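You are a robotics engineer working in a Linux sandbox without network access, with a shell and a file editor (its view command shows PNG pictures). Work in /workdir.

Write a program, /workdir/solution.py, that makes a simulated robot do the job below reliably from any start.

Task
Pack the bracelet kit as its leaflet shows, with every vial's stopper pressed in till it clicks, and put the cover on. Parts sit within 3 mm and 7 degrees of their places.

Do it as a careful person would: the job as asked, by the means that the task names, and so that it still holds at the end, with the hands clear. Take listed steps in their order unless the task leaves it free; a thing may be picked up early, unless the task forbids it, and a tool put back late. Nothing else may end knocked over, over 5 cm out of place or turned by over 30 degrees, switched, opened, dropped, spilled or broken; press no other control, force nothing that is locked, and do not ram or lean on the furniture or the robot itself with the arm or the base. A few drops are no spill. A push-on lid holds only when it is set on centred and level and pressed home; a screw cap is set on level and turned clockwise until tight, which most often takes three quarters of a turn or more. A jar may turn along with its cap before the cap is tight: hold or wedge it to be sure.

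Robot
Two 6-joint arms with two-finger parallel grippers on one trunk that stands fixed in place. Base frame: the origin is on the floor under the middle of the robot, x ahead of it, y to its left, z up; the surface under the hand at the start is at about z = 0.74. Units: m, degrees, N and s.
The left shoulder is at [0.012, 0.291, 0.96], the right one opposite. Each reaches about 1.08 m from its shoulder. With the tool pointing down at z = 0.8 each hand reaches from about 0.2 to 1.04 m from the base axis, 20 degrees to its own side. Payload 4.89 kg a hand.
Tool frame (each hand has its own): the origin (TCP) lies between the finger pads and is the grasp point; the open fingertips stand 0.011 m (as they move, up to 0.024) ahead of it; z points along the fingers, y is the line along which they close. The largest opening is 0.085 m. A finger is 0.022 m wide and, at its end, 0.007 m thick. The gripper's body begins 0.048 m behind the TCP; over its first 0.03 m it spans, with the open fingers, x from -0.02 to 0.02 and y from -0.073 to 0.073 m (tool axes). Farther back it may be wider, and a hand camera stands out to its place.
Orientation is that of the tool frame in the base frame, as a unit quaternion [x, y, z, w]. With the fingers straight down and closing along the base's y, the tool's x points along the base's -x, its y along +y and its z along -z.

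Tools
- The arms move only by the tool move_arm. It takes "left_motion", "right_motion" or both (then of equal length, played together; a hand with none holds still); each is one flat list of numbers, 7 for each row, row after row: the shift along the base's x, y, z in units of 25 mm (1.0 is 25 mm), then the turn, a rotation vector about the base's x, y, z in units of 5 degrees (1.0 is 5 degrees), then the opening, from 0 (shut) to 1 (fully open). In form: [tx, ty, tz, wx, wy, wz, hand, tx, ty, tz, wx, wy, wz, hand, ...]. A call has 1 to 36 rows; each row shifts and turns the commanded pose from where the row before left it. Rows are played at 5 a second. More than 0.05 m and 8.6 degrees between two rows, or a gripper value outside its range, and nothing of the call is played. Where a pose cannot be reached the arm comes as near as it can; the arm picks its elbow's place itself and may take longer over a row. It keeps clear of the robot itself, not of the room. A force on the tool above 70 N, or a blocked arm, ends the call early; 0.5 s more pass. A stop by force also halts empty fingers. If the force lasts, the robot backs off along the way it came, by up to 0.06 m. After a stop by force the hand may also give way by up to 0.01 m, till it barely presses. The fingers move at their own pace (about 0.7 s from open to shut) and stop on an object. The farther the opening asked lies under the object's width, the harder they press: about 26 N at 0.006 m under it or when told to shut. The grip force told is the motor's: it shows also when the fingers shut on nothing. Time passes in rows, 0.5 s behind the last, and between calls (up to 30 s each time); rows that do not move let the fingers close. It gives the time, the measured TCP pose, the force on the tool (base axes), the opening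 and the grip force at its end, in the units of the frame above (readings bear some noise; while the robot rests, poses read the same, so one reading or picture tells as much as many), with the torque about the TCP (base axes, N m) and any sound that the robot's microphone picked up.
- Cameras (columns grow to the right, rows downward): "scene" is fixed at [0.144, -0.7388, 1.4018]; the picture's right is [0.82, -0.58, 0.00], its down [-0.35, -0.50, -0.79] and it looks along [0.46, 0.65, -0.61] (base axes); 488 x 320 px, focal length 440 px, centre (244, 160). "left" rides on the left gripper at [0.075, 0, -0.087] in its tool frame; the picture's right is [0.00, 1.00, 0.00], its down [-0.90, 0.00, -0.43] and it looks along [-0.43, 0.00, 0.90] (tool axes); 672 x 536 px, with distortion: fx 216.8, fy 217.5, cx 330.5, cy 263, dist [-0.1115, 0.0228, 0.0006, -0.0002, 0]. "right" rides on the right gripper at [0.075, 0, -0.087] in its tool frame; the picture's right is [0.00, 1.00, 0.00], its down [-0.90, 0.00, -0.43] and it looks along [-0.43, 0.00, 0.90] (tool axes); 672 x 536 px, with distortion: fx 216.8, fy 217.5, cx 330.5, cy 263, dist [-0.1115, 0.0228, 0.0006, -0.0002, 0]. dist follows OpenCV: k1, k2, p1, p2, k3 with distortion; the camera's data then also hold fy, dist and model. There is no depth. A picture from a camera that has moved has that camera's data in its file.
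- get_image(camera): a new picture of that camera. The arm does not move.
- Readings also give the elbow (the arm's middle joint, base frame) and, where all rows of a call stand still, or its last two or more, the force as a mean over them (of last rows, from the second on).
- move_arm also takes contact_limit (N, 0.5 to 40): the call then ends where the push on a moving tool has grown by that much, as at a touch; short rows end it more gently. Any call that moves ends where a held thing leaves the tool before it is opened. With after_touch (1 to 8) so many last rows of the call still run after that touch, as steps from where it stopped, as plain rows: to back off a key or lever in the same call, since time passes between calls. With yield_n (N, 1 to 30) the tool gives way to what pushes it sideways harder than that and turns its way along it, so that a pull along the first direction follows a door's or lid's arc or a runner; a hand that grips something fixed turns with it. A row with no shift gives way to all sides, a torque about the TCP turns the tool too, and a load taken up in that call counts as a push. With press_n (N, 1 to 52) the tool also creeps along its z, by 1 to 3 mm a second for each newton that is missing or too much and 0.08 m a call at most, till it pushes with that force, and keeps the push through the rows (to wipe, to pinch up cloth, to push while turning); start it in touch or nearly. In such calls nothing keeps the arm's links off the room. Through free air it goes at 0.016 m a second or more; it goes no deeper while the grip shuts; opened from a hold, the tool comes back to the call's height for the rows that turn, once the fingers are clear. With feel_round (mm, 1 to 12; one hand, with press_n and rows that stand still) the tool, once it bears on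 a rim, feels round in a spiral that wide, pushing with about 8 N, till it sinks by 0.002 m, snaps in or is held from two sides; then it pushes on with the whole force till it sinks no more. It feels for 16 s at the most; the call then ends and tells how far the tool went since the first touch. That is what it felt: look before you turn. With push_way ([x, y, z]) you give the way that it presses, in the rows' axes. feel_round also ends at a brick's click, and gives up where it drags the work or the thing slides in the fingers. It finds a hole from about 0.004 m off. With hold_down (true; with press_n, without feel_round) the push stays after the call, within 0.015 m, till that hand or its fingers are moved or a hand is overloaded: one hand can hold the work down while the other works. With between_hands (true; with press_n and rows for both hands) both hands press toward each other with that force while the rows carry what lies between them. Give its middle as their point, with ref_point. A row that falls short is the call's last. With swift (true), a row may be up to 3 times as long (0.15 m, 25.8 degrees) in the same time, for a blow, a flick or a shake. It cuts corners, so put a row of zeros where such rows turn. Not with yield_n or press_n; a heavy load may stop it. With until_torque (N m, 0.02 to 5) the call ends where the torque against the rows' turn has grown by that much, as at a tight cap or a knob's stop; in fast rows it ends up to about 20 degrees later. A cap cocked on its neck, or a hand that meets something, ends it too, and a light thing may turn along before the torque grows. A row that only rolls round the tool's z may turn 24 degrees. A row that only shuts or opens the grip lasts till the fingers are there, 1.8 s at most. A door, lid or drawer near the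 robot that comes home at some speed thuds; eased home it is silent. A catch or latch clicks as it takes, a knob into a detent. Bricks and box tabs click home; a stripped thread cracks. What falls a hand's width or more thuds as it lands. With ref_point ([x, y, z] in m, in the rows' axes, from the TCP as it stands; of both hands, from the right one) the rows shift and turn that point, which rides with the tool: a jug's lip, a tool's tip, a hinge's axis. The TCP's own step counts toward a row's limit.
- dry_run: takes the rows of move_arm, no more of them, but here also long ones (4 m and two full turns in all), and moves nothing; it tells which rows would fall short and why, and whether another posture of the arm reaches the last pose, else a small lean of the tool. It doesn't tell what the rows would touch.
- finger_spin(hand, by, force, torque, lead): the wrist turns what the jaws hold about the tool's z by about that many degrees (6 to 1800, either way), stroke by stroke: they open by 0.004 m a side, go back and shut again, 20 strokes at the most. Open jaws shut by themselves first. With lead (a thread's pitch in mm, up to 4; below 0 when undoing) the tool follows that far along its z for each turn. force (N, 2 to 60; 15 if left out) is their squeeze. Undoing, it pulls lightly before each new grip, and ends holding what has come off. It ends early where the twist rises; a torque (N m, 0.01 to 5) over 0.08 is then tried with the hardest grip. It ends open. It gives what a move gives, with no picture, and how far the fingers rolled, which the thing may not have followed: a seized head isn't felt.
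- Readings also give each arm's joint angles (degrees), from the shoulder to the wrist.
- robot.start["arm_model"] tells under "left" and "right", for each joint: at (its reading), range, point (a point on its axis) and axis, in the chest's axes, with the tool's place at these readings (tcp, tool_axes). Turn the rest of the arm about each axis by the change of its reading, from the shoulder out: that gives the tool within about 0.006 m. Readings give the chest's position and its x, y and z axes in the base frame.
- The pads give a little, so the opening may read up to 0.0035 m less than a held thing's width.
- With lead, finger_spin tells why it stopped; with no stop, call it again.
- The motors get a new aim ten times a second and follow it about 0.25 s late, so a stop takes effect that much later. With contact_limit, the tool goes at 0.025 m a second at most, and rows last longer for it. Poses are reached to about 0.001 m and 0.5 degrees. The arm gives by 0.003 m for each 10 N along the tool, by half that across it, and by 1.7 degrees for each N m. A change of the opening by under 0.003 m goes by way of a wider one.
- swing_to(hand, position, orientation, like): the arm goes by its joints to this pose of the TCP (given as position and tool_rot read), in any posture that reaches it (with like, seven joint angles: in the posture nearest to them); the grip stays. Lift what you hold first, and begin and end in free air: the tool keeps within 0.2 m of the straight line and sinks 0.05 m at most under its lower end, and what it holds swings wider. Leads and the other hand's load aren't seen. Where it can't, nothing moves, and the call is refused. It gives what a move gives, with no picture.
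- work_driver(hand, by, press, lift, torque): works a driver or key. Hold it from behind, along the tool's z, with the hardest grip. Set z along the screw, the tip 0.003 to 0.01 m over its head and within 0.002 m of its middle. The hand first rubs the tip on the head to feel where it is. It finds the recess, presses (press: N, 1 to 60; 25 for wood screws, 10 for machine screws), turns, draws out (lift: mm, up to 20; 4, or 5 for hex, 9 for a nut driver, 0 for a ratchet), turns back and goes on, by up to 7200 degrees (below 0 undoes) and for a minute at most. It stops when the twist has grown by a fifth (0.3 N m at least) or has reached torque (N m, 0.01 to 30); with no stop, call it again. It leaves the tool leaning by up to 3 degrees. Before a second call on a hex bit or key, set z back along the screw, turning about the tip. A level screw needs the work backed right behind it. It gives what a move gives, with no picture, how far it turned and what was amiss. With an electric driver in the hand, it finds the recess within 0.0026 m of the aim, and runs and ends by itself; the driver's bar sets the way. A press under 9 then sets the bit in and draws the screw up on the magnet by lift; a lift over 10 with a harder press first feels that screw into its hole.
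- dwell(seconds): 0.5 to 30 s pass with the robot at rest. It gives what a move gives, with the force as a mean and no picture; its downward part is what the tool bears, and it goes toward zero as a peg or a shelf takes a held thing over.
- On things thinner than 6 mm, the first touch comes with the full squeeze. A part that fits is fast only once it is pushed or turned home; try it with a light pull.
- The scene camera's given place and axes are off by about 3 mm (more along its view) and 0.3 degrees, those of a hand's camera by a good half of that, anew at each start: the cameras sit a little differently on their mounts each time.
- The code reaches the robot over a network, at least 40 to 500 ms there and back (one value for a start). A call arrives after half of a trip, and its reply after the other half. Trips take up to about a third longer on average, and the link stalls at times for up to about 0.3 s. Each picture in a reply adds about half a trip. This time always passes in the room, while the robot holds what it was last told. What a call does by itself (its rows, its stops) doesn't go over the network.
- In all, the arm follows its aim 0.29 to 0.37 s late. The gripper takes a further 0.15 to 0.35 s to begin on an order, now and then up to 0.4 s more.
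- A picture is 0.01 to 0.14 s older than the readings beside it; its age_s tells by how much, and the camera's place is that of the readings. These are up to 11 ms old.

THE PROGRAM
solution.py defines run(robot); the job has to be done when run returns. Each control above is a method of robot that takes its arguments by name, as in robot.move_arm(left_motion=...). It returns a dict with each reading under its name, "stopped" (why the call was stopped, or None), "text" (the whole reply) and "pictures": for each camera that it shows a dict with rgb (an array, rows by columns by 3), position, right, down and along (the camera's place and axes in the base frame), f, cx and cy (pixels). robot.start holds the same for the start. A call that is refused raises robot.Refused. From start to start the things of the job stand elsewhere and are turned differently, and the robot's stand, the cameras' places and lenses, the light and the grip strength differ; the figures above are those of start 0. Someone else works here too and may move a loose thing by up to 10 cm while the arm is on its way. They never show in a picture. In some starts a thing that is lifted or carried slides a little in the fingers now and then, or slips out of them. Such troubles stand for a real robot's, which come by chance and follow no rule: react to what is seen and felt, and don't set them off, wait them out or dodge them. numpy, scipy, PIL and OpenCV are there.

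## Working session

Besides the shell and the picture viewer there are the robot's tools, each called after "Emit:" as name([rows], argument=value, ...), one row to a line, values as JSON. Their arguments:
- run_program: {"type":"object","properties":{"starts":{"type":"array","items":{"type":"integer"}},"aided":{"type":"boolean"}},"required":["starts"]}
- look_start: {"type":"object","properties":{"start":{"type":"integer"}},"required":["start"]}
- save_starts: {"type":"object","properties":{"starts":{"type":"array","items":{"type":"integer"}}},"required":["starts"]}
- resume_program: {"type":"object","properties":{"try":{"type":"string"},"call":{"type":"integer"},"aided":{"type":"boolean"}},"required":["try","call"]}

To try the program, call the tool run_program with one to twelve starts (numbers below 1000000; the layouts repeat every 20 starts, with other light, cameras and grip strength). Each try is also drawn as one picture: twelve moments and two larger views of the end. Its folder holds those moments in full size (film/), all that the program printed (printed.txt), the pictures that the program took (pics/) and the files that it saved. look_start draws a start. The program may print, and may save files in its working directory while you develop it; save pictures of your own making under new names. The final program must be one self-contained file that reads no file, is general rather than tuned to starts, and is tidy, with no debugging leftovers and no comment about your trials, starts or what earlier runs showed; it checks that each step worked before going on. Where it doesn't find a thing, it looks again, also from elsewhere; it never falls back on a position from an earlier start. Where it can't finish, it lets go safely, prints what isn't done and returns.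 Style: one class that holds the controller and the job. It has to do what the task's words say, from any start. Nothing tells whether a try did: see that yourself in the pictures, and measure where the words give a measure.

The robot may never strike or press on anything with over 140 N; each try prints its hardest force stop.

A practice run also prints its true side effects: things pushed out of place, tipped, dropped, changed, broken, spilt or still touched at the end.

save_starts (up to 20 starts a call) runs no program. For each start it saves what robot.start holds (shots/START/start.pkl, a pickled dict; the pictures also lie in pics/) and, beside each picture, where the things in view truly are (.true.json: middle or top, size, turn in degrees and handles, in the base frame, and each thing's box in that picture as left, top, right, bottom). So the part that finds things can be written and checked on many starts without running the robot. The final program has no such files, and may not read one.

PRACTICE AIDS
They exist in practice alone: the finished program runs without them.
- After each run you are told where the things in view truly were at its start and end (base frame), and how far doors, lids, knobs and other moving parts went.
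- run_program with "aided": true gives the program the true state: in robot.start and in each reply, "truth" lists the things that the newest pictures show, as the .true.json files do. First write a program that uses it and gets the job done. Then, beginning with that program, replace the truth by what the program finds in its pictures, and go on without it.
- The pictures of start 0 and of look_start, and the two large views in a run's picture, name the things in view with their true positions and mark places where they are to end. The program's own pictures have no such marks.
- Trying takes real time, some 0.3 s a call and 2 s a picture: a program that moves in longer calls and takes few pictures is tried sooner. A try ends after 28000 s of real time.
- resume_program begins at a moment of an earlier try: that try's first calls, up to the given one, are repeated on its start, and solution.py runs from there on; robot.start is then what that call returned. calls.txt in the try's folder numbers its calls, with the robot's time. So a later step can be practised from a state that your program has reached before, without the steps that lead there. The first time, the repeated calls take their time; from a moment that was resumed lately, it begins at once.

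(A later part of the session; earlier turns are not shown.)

```bash
cd /workdir && wc -l dev/*.py dev/*.sh && cat dev/vis.py
```

```text
    43 dev/ba.py
    31 dev/base.py
   494 dev/ctl.py
   494 dev/ctl_v1.py
    24 dev/data.py
    29 dev/drop.py
    38 dev/e1.py
    14 dev/e2.py
    14 dev/e3.py
    26 dev/e4.py
    35 dev/e5.py
    14 dev/e6.py
     7 dev/ed.py
     9 dev/g1.py
    16 dev/geo.py
   123 dev/grip.py
     6 dev/leaf.py
    60 dev/log.py
    15 dev/m.py
    15 dev/mont.py
    13 dev/s1.py
    19 dev/s2.py
    30 dev/s3.py
    10 dev/s4.py
    22 dev/s5.py
     6 dev/skip.py
   170 dev/stray.py
    11 dev/t1.py
    19 dev/t10.py
    40 dev/t11.py
    23 dev/t12.py
    16 dev/t13.py
    21 dev/t2.py
    18 dev/t3.py
    11 dev/t4.py
     9 dev/t5.py
     5 dev/t6.py
    18 dev/t7.py
    12 dev/t8.py
    21 dev/t9.py
   527 dev/vis.py
   519 dev/vis_v1.py
    66 dev/xb.py
     2 dev/mk.sh
  3115 total
from types import SimpleNamespace

import cv2
import numpy as np
from scipy.ndimage import gaussian_filter1d, maximum_filter
from scipy.optimize import least_squares, linear_sum_assignment
from scipy.spatial.transform import Rotation

MM = 0.001
UP = np.array([0.0, 0.0, 1.0])
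FULL_OPENING = 0.085

# The tray, in its own frame: x runs toward the reel holes, y toward the leaflet's back row.
TRAY_HALF = np.array([111, 48]) * MM
BLOCK_HALF = np.array([106, 43]) * MM
TRAY_TOP = 20 * MM
BACK_ROW = ("red", "orange", "yellow", "green")
FRONT_ROW = ("teal", "blue", "purple", "pink")
REELS = ("white", "black")
HOLES = {name: np.array([x, y]) * MM
         for row, y in ((BACK_ROW + ("black",), 21), (FRONT_ROW + ("white",), -21))
         for name, x in zip(row, (-85, -47, -9, 29, 72))}
RING_RADIUS = {name: (20.8 if name in REELS else 15.8) * MM for name in HOLES}
RING_COLOUR = dict(red=(200, 60, 50), orange=(240, 135, 55), yellow=(235, 200, 65),
                   green=(70, 130, 60), black=(50, 48, 45), teal=(70, 150, 140),
                   blue=(70, 100, 165), purple=(125, 85, 150), pink=(235, 155, 165),
                   white=(235, 235, 228))
WOOD_COLOUR = (195, 155, 110)
BEAD_HUE = dict(red=(0.68, 0.44), orange=(0.40, 0.70), yellow=(0.13, 0.80), green=(-0.30, 0.17),
                teal=(-0.42, -0.24), blue=(-0.18, -0.42), purple=(0.21, -0.29), pink=(0.31, 0.09))
BEAD_LEVEL = 36 * MM
VIAL_BORE = 8.8 * MM
COVER_HALF = np.array([109.8, 46.8]) * MM
COVER_TOP = 64 * MM
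KNOB_RADIUS, KNOB_TOP = 11 * MM, 86 * MM
HOLE_FLOOR, PLATE_TOP = 5 * MM, 4 * MM
TABLE = 0.74
TRAVEL = 0.90
HANDS = ("left", "right")
PARK = {"left": (0.45, 0.52), "right": (0.45, -0.52)}
REACH = 0.88
WORK_AREA = ((0.55, 0.0), (0.25, 0.35))
CAMERA_BEHIND = 0.075
CAMERA_BOX = np.array([(0.03, -0.045, -0.11), (0.11, 0.045, -0.06)])
WRIST_BOXES = np.array([[(-0.04, -0.045, -0.19), (0.04, 0.045, -0.075)], [(-0.06, -0.07, -0.31), (0.06, 0.07, -0.19)]])
FINGER_HALF = 11 * MM
PITCH_RANGE = np.radians([-66, 28.5])

# The round parts: radius, height, the radius of what marks their top, how much of them sinks
# into the part below, and how far down from the top the fingers take them.
KINDS = {kind: SimpleNamespace(**dict(zip(("radius", "height", "mark", "plug", "grip"), np.multiply(mm, MM))))
         for kind, mm in dict(vial=(11, 46, 11, 0, 16), stopper=(11, 17, 11, 7, 8), white=(16, 30, 16, 0, 11),
                              black=(16, 30, 16, 0, 11), tin=(15, 17, 12, 0, 11)).items()}

# Each kind's profile from the middle of its foot to the middle of its top: the radius and the
# height (mm) of each corner, and the paint of the stretch that leads to it.
PAINTS = ("beads", "pale", "dark", "metal", "lid")
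PROFILES = dict(
    vial=((11, 0, "beads"), (11, 36, "beads"), (11, 46, "pale"), (8.8, 46, "pale"), (0, 46, "beads")),
    stopper=((8.25, 0, "pale"), (8.25, 7, "pale"), (11, 7, "pale"), (11, 17, "pale"), (0, 17, "pale")),
    tin=((15, 0, "metal"), (15, 17, "metal"), (12, 17, "metal"), (0, 17, "lid")),
    **{kind: ((16, 0, paint), (16, 2, paint), (14.5, 2, paint), (14.5, 28, paint), (16, 28, paint),
              (16, 30, paint), (0, 30, paint)) for kind, paint in zip(REELS, ("pale", "dark"))})

# The leaflet's steps before the cover: which kind of part goes to which hole.
STEPS = ([(kind, colour) for kind in ("vial", "stopper") for colour in BACK_ROW + FRONT_ROW]
         + [("white", "white"), ("black", "black"), ("tin", "black")])


def turn2(angle):
    c, s = np.cos(angle), np.sin(angle)
    return np.array([[c, -s], [s, c]])


def at_height(xy, z):
    xy = np.asarray(xy, float)
    return np.concatenate([xy, np.full(xy.shape[:-1] + (1,), z)], -1)


def to_base(pose, xy):
    """Points of a flat frame (x, y, angle) in the base frame."""
    return pose[:2] + np.asarray(xy) @ turn2(pose[2]).T


def covers(pose, half, xy):
    return (np.abs((xy - pose[:2]) @ turn2(pose[2])) < half).all(-1)


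def unit(vectors):
    return vectors / (np.linalg.norm(vectors, axis=-1, keepdims=True) + 1e-12)


def ramp(values, zero, one):
    return np.clip((values - zero) / (one - zero), 0, 1)


def spokes(n):
    a = np.linspace(0, 2 * np.pi, n, endpoint=False)
    return np.stack([np.cos(a), np.sin(a), 0 * a], -1)


def fingertips(opening):
    """How far the fingertips stand ahead of the TCP."""
    return 0.024 - 0.013 * (opening / FULL_OPENING) ** 3


def hand_boxes(opening):
    """Boxes (low and high corner, tool frame) that enclose the gripper at this opening."""
    g, tip = opening / 2, fingertips(opening)
    boxes = [((-0.038, -0.042, -0.075), (0.038, 0.042, -0.066)),
             ((-0.021, -0.04, -0.075), (0.021, 0.04, -0.048))]
    for side in (-1, 1):
        for x, across, (z0, z1) in (
                (0.011, (g, g + 0.0075), (tip - 0.038, tip)),
                (0.011, (g + 0.005, g + 0.013), (tip - 0.038, tip - 0.006)),
                (0.014, (g + 0.004, g + 0.028), (tip - 0.055, tip - 0.036)),
                (0.019, (g / 2 + 0.004, g / 2 + 0.042), (-0.06, tip - 0.05)),
                (0.019, (0.03, g / 4 + 0.064), (-0.08, -0.046))):
            y0, y1 = sorted(side * y for y in across)
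            boxes.append(((-x, y0, z0), (x, y1, z1)))
    return np.array(boxes)


def corners(low, high):
    """Points spread over a box."""
    return low + np.stack(np.meshgrid(*[np.linspace(0, 1, 4)] * 3), -1).reshape(-1, 3) * (high - low)


def cylinder(xy, radius, foot, top):
    return np.concatenate([at_height(xy, z) + radius * spokes(16) for z in (foot, top)])


def make_view(picture, tcp, tool, opening):
    """A picture with its lens, its reported place, and a mask of what the gripper leaves free."""
    u, _, vt = np.linalg.svd(np.array([picture["right"], picture["down"], picture["along"]]))
    view = SimpleNamespace(
        rgb=np.asarray(picture["rgb"], np.float32), gain=np.ones(3),
        reported=(np.array(picture["position"], float), u @ vt),
        focal=np.array([picture["f"], picture.get("fy", picture["f"])], float),
        centre=np.array([picture["cx"], picture["cy"]], float),
        dist=np.array(picture.get("dist", np.zeros(5)), float))
    view.origin, view.axes = view.reported
    view.free = np.pad(np.ones(np.subtract(view.rgb.shape[:2], 4), np.uint8), 2)
    return masked(view, [tcp + tool.apply(corners(*box)) for box in hand_boxes(opening)])


def masked(view, solids):
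    """The view without what these convex solids, each given by points, hide."""
    blocked = np.zeros_like(view.free)
    for points in solids:
        pixels = np.int32(np.clip(project(view, points), -3000, 3000).round())
        cv2.fillConvexPoly(blocked, cv2.convexHull(pixels), 1)
    return SimpleNamespace(**{**vars(view), "free": view.free & ~cv2.dilate(blocked, None)})


def remounted(view, mount):
    """The view with its camera shifted and turned by mount (in the camera's axes)."""
    origin, axes = view.reported
    return SimpleNamespace(**{**vars(view), "origin": origin + mount[:3] @ axes,
                              "axes": Rotation.from_rotvec(mount[3:]).as_matrix().T @ axes})


def project(view, points):
    c = (points - view.origin) @ view.axes.T
    x, y = (c[..., i] / np.maximum(c[..., 2], 1e-3) for i in (0, 1))
    k1, k2, p1, p2, k3 = view.dist
    r2 = x * x + y * y
    g = 1 + r2 * (k1 + r2 * (k2 + r2 * k3))
    bent = np.stack([x * g + 2 * p1 * x * y + p2 * (r2 + 2 * x * x),
                     y * g + p1 * (r2 + 2 * y * y) + 2 * p2 * x * y], -1)
    return np.clip(view.centre + view.focal * bent, -1e4, 1e4)


def rays(view, pixels):
    (fx, fy), (cx, cy) = view.focal, view.centre
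    flat = cv2.undistortPointsIter(np.asarray(pixels, float).reshape(-1, 1, 2),
                                   np.array([[fx, 0, cx], [0, fy, cy], [0, 0, 1]]),
                                   view.dist, None, None, (3, 30, 1e-8))
    return at_height(flat.reshape(-1, 2), 1.0)


def on_plane(view, directions, z):
    """Where rays (in the camera's axes) meet the level plane at z."""
    d = directions @ view.axes
    return view.origin + d * ((z - view.origin[2]) / d[:, 2])[:, None]


def sample(view, points):
    """Colours at a 2-D array of points, and whether each is in plain view."""
    uv = project(view, points).astype(np.float32)
    return (cv2.remap(view.rgb, uv, None, cv2.INTER_LINEAR, borderMode=cv2.BORDER_REPLICATE),
            cv2.remap(view.free, uv, None, cv2.INTER_NEAREST) > 0)


def level_grid(middle, half, step):
    x, y = (np.arange(-round(h / step), round(h / step) + 1) * step for h in half)
    return np.asarray(middle)[:2] + np.stack(np.meshgrid(x, y, indexing="ij"), -1)


def tone(rgb):
    """Log colour, in which a shadow only adds a constant."""
    return np.log(np.asarray(rgb, np.float32) + 12)


def hue(rgb):
    """Two colour coordinates that do not change with brightness."""
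    return tone(rgb) @ np.array([[0.707, 0.408], [-0.707, 0.408], [0, -0.816]], np.float32)


def any_change(rgb):
    """A feature that falls along each line wherever the colour changes."""
    slope = np.gradient(gaussian_filter1d(rgb, 2, axis=1), axis=1)
    return -np.cumsum(np.linalg.norm(slope, axis=-1), axis=1) / 200


def find_edges(view, points, normals, reach, feature):
    """Along each normal, the steepest fall of the feature: its ray, offset and strength."""
    step = 0.15 * MM
    s = np.arange(-round(reach / step) - 6, round(reach / step) + 7) * step
    line = points[:, None] + normals[:, None] * s[:, None]
    rgb, seen = sample(view, line)
    fall = -gaussian_filter1d(feature(rgb), 2.5, axis=1, order=1)[:, 6:-6] * MM / step
    best = fall.argmax(1)
    rows = np.arange(len(points))
    good = seen[:, 3:-3].all(1) & (best > 0) & (best < fall.shape[1] - 1)
    strength = np.where(good, fall[rows, best], 0)
    return rays(view, project(view, line[rows, best + 6])), s[best + 6], strength


def tray_pattern(angle, step):
    """The tray's top as seen from above, and its outline."""
    xy = level_grid((0, 0), (0.114, 0.114), step / 2) @ turn2(angle)
    rgb = np.full(xy.shape[:2] + (3,), WOOD_COLOUR, np.float32)
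    for name, hole in HOLES.items():
        r = np.linalg.norm(xy - hole, axis=-1)
        rgb[r < RING_RADIUS[name]] = RING_COLOUR[name]
        rgb[r < RING_RADIUS[name] - 3.5 * MM] = np.multiply(WOOD_COLOUR, 0.55)
    inside = (np.abs(xy) < BLOCK_HALF - 2 * MM).all(-1)
    return cv2.GaussianBlur(rgb, (0, 0), 2)[::2, ::2], inside[::2, ::2]


def spot_tray(view, middle, half):
    """The best match of the tray's pattern in a region: its pose and its score (up to 1)."""
    def features(rgb):
        return np.dstack([hue(rgb), 0.35 * tone(rgb).mean(-1)])

    step = 2.5 * MM
    grid = level_grid(middle, np.add(half, 0.114), step)
    rgb, seen = sample(view, at_height(grid, TABLE + TRAY_TOP))
    image = features(rgb)
    image = (image - cv2.GaussianBlur(image, (0, 0), 4)) * seen[..., None]
    power = (image ** 2).sum(-1)
    best = (None, 0.0)
    for angle in np.radians(np.arange(-180, 180, 3)):
        rgb, inside = tray_pattern(angle, step)
        pattern = features(rgb)
        pattern = (pattern - cv2.GaussianBlur(pattern, (0, 0), 4)) * inside[..., None]
        match = cv2.matchTemplate(image, pattern / np.linalg.norm(pattern), cv2.TM_CCORR)
        energy = cv2.matchTemplate(power, np.float32(inside), cv2.TM_CCORR)
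        score = match / np.sqrt(np.maximum(energy, 0) + 2)
        i, j = np.unravel_index(score.argmax(), score.shape)
        if score[i, j] > best[1]:
            best = (np.array([*grid[i + len(inside) // 2, j + len(inside) // 2], angle]), score[i, j])
    return best


def ring_edges(view, pose, reach):
    """Rays to the outer edges of the coloured rings, with each ray's hole and ring radius."""
    out = spokes(40)
    found = []
    for name, hole in HOLES.items():
        contrast = np.subtract(RING_COLOUR[name], WOOD_COLOUR, dtype=float)
        weights = contrast / (contrast @ contrast)
        points = at_height(to_base(pose, hole), TABLE + TRAY_TOP) + out * RING_RADIUS[name]
        directions, _, strength = find_edges(view, points, out, reach, lambda c: c @ weights)
        good = strength > 0.1
        found.append(np.c_[directions, np.tile([*hole, RING_RADIUS[name]], (len(out), 1))][good])
    return np.concatenate(found)


def ring_misfit(view, pose, edges):
    points = on_plane(view, edges[:, :3], TABLE + TRAY_TOP)[:, :2]
    return (np.linalg.norm(points - to_base(pose, edges[:, 3:5]), axis=1) - edges[:, 5]) / MM


def robust_fit(misfit, start, scale=0.25):
    """Least squares that disregards stray edges; misfits are in millimetres."""
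    return least_squares(misfit, start, loss="cauchy", f_scale=scale, x_scale=MM, max_nfev=40)


def fit_tray(view, pose, reaches=(4, 2, 1)):
    """The tray's pose refined from a guess, and how many ring edges agree with it."""
    for reach in reaches:
        edges = ring_edges(view, pose, reach * MM)
        if len(edges) < 20:
            return pose, 0
        fit = robust_fit(lambda p: ring_misfit(view, p, edges), pose, reach / 4)
        pose = fit.x
    return pose, int((np.abs(fit.fun) < 0.4).sum())


def top_feature(kind, rgb):
    """A picture in which the top of a pale part, or the tin's red, stands out as brighter."""
    if kind == "tin":
        return tone(rgb[..., 0]) - tone(rgb[..., 1])
    return tone(rgb.min(-1))


def top_scores(kind, rgb, step):
    """How much each place of a picture rectified at a part's height looks like its top."""
    radius = KINDS[kind].mark
    offsets = level_grid((0, 0), (radius + 4 * MM,) * 2, step)
    r = np.linalg.norm(offsets, axis=-1) + 1e-9
    nx, ny = offsets[..., 0] / r, offsets[..., 1] / r

    def mean_over(image, area, weight=1.0):
        return cv2.filter2D(image, -1, np.float32(area / area.sum() * weight))

    def band(at):
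        return np.exp(-0.5 * ((r - at) / (0.8 * MM)) ** 2)

    # The black reel's glossy top may look darker or paler than what is round it.
    image = tone(rgb) if kind == "black" else top_feature(kind, rgb)[..., None]
    image = cv2.GaussianBlur(image, (0, 0), 0.7).reshape(image.shape)
    gx, gy = (g * np.float32(MM / step) for g in np.gradient(image, axis=(0, 1)))
    size = np.sqrt((gx * gx + gy * gy).mean(-1)) + 0.04
    rough = 0.8 * np.maximum(mean_over(1 - 0.04 / size, r < radius - 3.5 * MM) - 0.2, 0)
    if kind == "black":
        power = (size - 0.04) ** 2 + 0.02 ** 2
        return (mean_over((gx * gx - gy * gy).mean(-1) / power, band(radius), nx * nx - ny * ny)
                + mean_over((2 * gx * gy).mean(-1) / power, band(radius), 2 * nx * ny) - rough)

    def falling(at):
        return -(mean_over(gx[..., 0] / size, band(at), nx) + mean_over(gy[..., 0] / size, band(at), ny))

    if kind == "vial":
        ring = 1.3 * np.minimum(falling(radius + 0.5 * MM), 0.1 - falling(radius - 2.8 * MM))
        glare = 0.55 * falling(radius + 0.5 * MM) * (cv2.blur(rgb.min(-1), (5, 5)) > 170)
        return np.maximum(ring, glare)
    return falling(radius) - rough


def make_part(kind, middle, axis, score=0.0, colour=None):
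    """A round part by its middle, and its axis from foot to top."""
    return SimpleNamespace(kind=kind, colour=colour, xy=middle[:2], z=middle[2], axis=axis, score=score)


def find_parts(views, middle, half, kinds=tuple(KINDS), step=1.25 * MM):
    """Places where the top of a part shows at its height in the views that see it, best first."""
    grid = level_grid(middle, half, step)
    found = []
    for kind in kinds:
        z = TABLE + KINDS[kind].height
        disc = np.linalg.norm(level_grid((0, 0), (KINDS[kind].mark + MM,) * 2, step), axis=-1)
        disc = np.uint8(disc <= KINDS[kind].mark + MM)
        total, weight = np.zeros((2,) + grid.shape[:2])
        for view in views:
            rgb, seen = sample(view, at_height(grid, z))
            whole = cv2.erode(np.uint8(seen), disc) > 0
            slant = np.linalg.norm(grid - view.origin[:2], axis=-1) / (view.origin[2] - z)
            w = whole / (1 + slant ** 2) ** 2
            total += w * top_scores(kind, rgb, step)
            weight += w
        score = total / (weight + 0.1)
        peaks = (score == maximum_filter(score, int(0.02 / step))) & (score > 0.25)
        found += [make_part(kind, at_height(grid[i, j], (TABLE + z) / 2), UP, score[i, j])
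                  for i, j in np.argwhere(peaks)]
    kept = []
    for part in sorted(found, key=lambda p: -p.score):
        if all(np.linalg.norm(part.xy - other.xy) > 0.018 for other in kept):
            kept.append(part)
            if part.kind in REELS:
                part.kind = reel_colour(views, part.xy)
    return kept


def bead_hue(views, xy):
    """The colour of a vial's beads, seen through its mouth in the views with the least glare."""
    disc = level_grid((0, 0), (7 * MM, 7 * MM), MM).reshape(-1, 2)
    beads = xy + disc[np.linalg.norm(disc, axis=1) < 7.2 * MM]
    level, top = TABLE + BEAD_LEVEL, TABLE + KINDS["vial"].height
    hues = []
    for view in views:
        mouth = beads + (view.origin[:2] - beads) * (top - level) / (view.origin[2] - level)
        rgb, seen = sample(view, at_height(beads, level)[None])
        seen = seen[0] & (np.linalg.norm(mouth - xy, axis=1) < 6.8 * MM)
        if seen.sum() > 15:
            hues.append(hue(np.median(rgb[0][seen], 0) / view.gain))
    hues.sort(key=lambda h: -np.linalg.norm(h))
    return np.median(hues[:(len(hues) + 1) // 2], 0) if hues else np.zeros(2)


def hue_misfit(seen, colour):
    """How unlike the beads of that colour a hue is; under 3 for a match."""
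    ratio = (complex(*seen) + 1e-6) / complex(*BEAD_HUE[colour])
    return np.hypot(np.angle(ratio, deg=True) / 7, np.log(abs(ratio)) / 0.4)


def reel_colour(views, xy):
    """Black or white, by how bright the reel's top and wound side look."""
    brightness = []
    for view in views:
        toward = view.origin[:2] - xy
        points = [at_height(level_grid(xy, (8 * MM, 8 * MM), 2 * MM), TABLE + KINDS["white"].height)]
        if np.linalg.norm(toward) > 0.3 * (view.origin[2] - TABLE):
            side = xy + 15 * MM * toward / np.linalg.norm(toward)
            points.append(np.array([[at_height(side, TABLE + h * MM) for h in range(8, 24)]]))
        for rgb, seen in (sample(view, p) for p in points):
            if seen.all():
                brightness.append(tone(np.median(rgb / view.gain)))
    return "white" if brightness and np.mean(brightness) > tone(90) else "black"


def colour_gain(views, pose):
    """A camera's brightness and colour cast, from the wood along the tray's middle."""
    line = at_height(to_base(pose, np.linspace((-0.09, 0), (0.04, 0), 30)), TABLE + TRAY_TOP)
    samples = [sample(view, line[None]) for view in views]
    return np.median(np.concatenate([rgb[seen] for rgb, seen in samples]), 0) / WOOD_COLOUR


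def fit_top(view, kind, xy, z, reaches=(2.5, 1.2)):
    """The middle of a part's top, refined from a guess, and the share of its outline seen."""
    out = spokes(48)
    feature = {"black": any_change, "tin": lambda rgb: (rgb[..., 0] - rgb[..., 1]) / 100}.get(
        kind, lambda rgb: rgb.min(-1) / 200)
    circles = [(KINDS[kind].mark, 1)] + [(VIAL_BORE, -1)] * (kind == "vial")
    xy = np.asarray(xy, float)
    for reach in reaches:
        edges = []
        for index, (radius, way) in enumerate(circles):
            directions, _, strength = find_edges(view, at_height(xy, z) + out * radius, way * out,
                                                 reach * MM, feature)
            edges += [(*point[:2], index, spoke) for spoke, point in enumerate(on_plane(view, directions, z))
                      if strength[spoke] > 0.012]
        if len(edges) < 8:
            return xy, 0.0
        edges, radii = np.array(edges), np.array(circles)[:, 0]

        def misfit(p):
            off = np.linalg.norm(edges[:, :2] - p[:2], axis=1) - p[2:][edges[:, 2].astype(int)]
            return np.r_[off, p[2:] - radii] / MM

        fit = robust_fit(misfit, np.r_[xy, radii], reach / 6)
        xy, agreeing = fit.x[:2], np.abs(fit.fun[:len(edges)]) < 0.35
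    return xy, len(set(edges[agreeing, 3])) / len(out)


def fit_mount(views, pose):
    """The camera's mounting error and the tray's pose that make several views agree."""
    mount = np.zeros(6)
    poses = [fit_tray(view, pose, reaches=(5, 2.5))[0] for view in views]
    for reach in (1.5, 1):
        edges = [ring_edges(remounted(v, mount), p, reach * MM) for v, p in zip(views, poses)]

        def misfit(x):
            return np.concatenate([ring_misfit(remounted(v, x[3:]), x[:3], e)
                                   for v, e in zip(views, edges)] + [x[3:6] / 0.003, x[6:] / 0.005])

        fit = robust_fit(misfit, robust_fit(misfit, np.r_[pose, mount], 1.0).x, 0.4)
        pose, mount, poses = fit.x[:3], fit.x[3:], [fit.x[:3]] * len(views)
    return pose, mount, np.median(np.abs(fit.fun))


def tealness(rgb):
    """About 1 on the cover, in light or shade, and about 0 elsewhere."""
    red, green, blue = np.moveaxis(rgb, -1, 0)
    return (np.minimum(green, 1.15 * blue) - red) / (green + red + 20) / 0.35


def spot_cover(view, middle, half):
    """The best match of the cover's top in a region: its pose and its score (up to 1)."""
    step = 3 * MM
    grid = level_grid(middle, np.add(half, 0.135), step)
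    rgb, seen = sample(view, at_height(grid, TABLE + COVER_TOP))
    image = np.float32((np.clip(tealness(rgb) * 2.5 - 0.5, 0, 1) * 2 - 1) * seen)
    best = (None, 0.0)
    for angle in np.radians(np.arange(0, 180, 4)):
        xy = level_grid((0, 0), (0.135, 0.135), step) @ turn2(angle)
        inside = (np.abs(xy) < COVER_HALF).all(-1)
        around = (np.abs(xy) < COVER_HALF + 0.015).all(-1) & ~inside
        pattern = np.float32(0.7 * inside / inside.sum() - 0.3 * around / around.sum())
        score = cv2.matchTemplate(image, pattern, cv2.TM_CCORR)
        i, j = np.unravel_index(score.argmax(), score.shape)
        if score[i, j] > best[1]:
            best = (np.array([*grid[i + len(xy) // 2, j + len(xy) // 2], angle]), score[i, j])
    return best


def square_cover(view, pose, top):
    """A rough pose of the cover, shifted and turned to where opposite edges of its top both show."""
    step, reach = 0.5 * MM, 24
    xy = level_grid((0, 0), COVER_HALF + reach * step, step)
    best = (-1.0, pose)
    for angle in pose[2] + np.radians(np.arange(-4, 4.1, 0.5)):
        rgb, seen = sample(view, at_height(to_base(np.r_[pose[:2], angle], xy), top))
        image = cv2.GaussianBlur(tone(rgb), (0, 0), 1)
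        total, shift = 0.0, np.zeros(2)
        for axis in (0, 1):
            slope = np.minimum(np.linalg.norm(np.gradient(image, axis=axis), axis=-1), 0.04) * seen
            profile = np.moveaxis(slope, axis, 0)[:, reach:-reach].mean(1)
            both = gaussian_filter1d(profile[:2 * reach + 1] + profile[-2 * reach - 1:], 1)
            total, shift[axis] = total + both.max(), (both.argmax() - reach) * step
        if total > best[0]:
            best = (total, np.r_[to_base(np.r_[pose[:2], angle], shift), angle])
    return best[1]


def fit_cover(view, pose, top):
    """The cover's pose refined on the edges of its top, and the share of each that agrees."""
    pose = square_cover(view, pose, top)
    for reach in (2.5, 1.3):
        sides = []
        for axis, sign in ((0, 1), (0, -1), (1, 1), (1, -1)):
            xy = np.zeros((40, 2))
            xy[:, axis] = sign * COVER_HALF[axis]
            xy[:, 1 - axis] = np.linspace(-0.95, 0.95, 40) * COVER_HALF[1 - axis]
            out = np.tile(at_height(sign * turn2(pose[2])[:, axis], 0), (40, 1))
            directions, _, strength = find_edges(view, at_height(to_base(pose, xy), top), out,
                                                 reach * MM, any_change)
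            sides.append((axis, sign, on_plane(view, directions, top)[strength > 0.012, :2]))

        def misfits(p):
            return [(sign * ((points - p[:2]) @ turn2(p[2]))[:, axis] - COVER_HALF[axis]) / MM
                    for axis, sign, points in sides]

        pose = robust_fit(lambda p: np.concatenate(misfits(p) + [(p - pose) * 10]), pose, reach / 4).x
    return pose, np.array([(np.abs(m) < 0.8).sum() / 40 for m in misfits(pose)])
```

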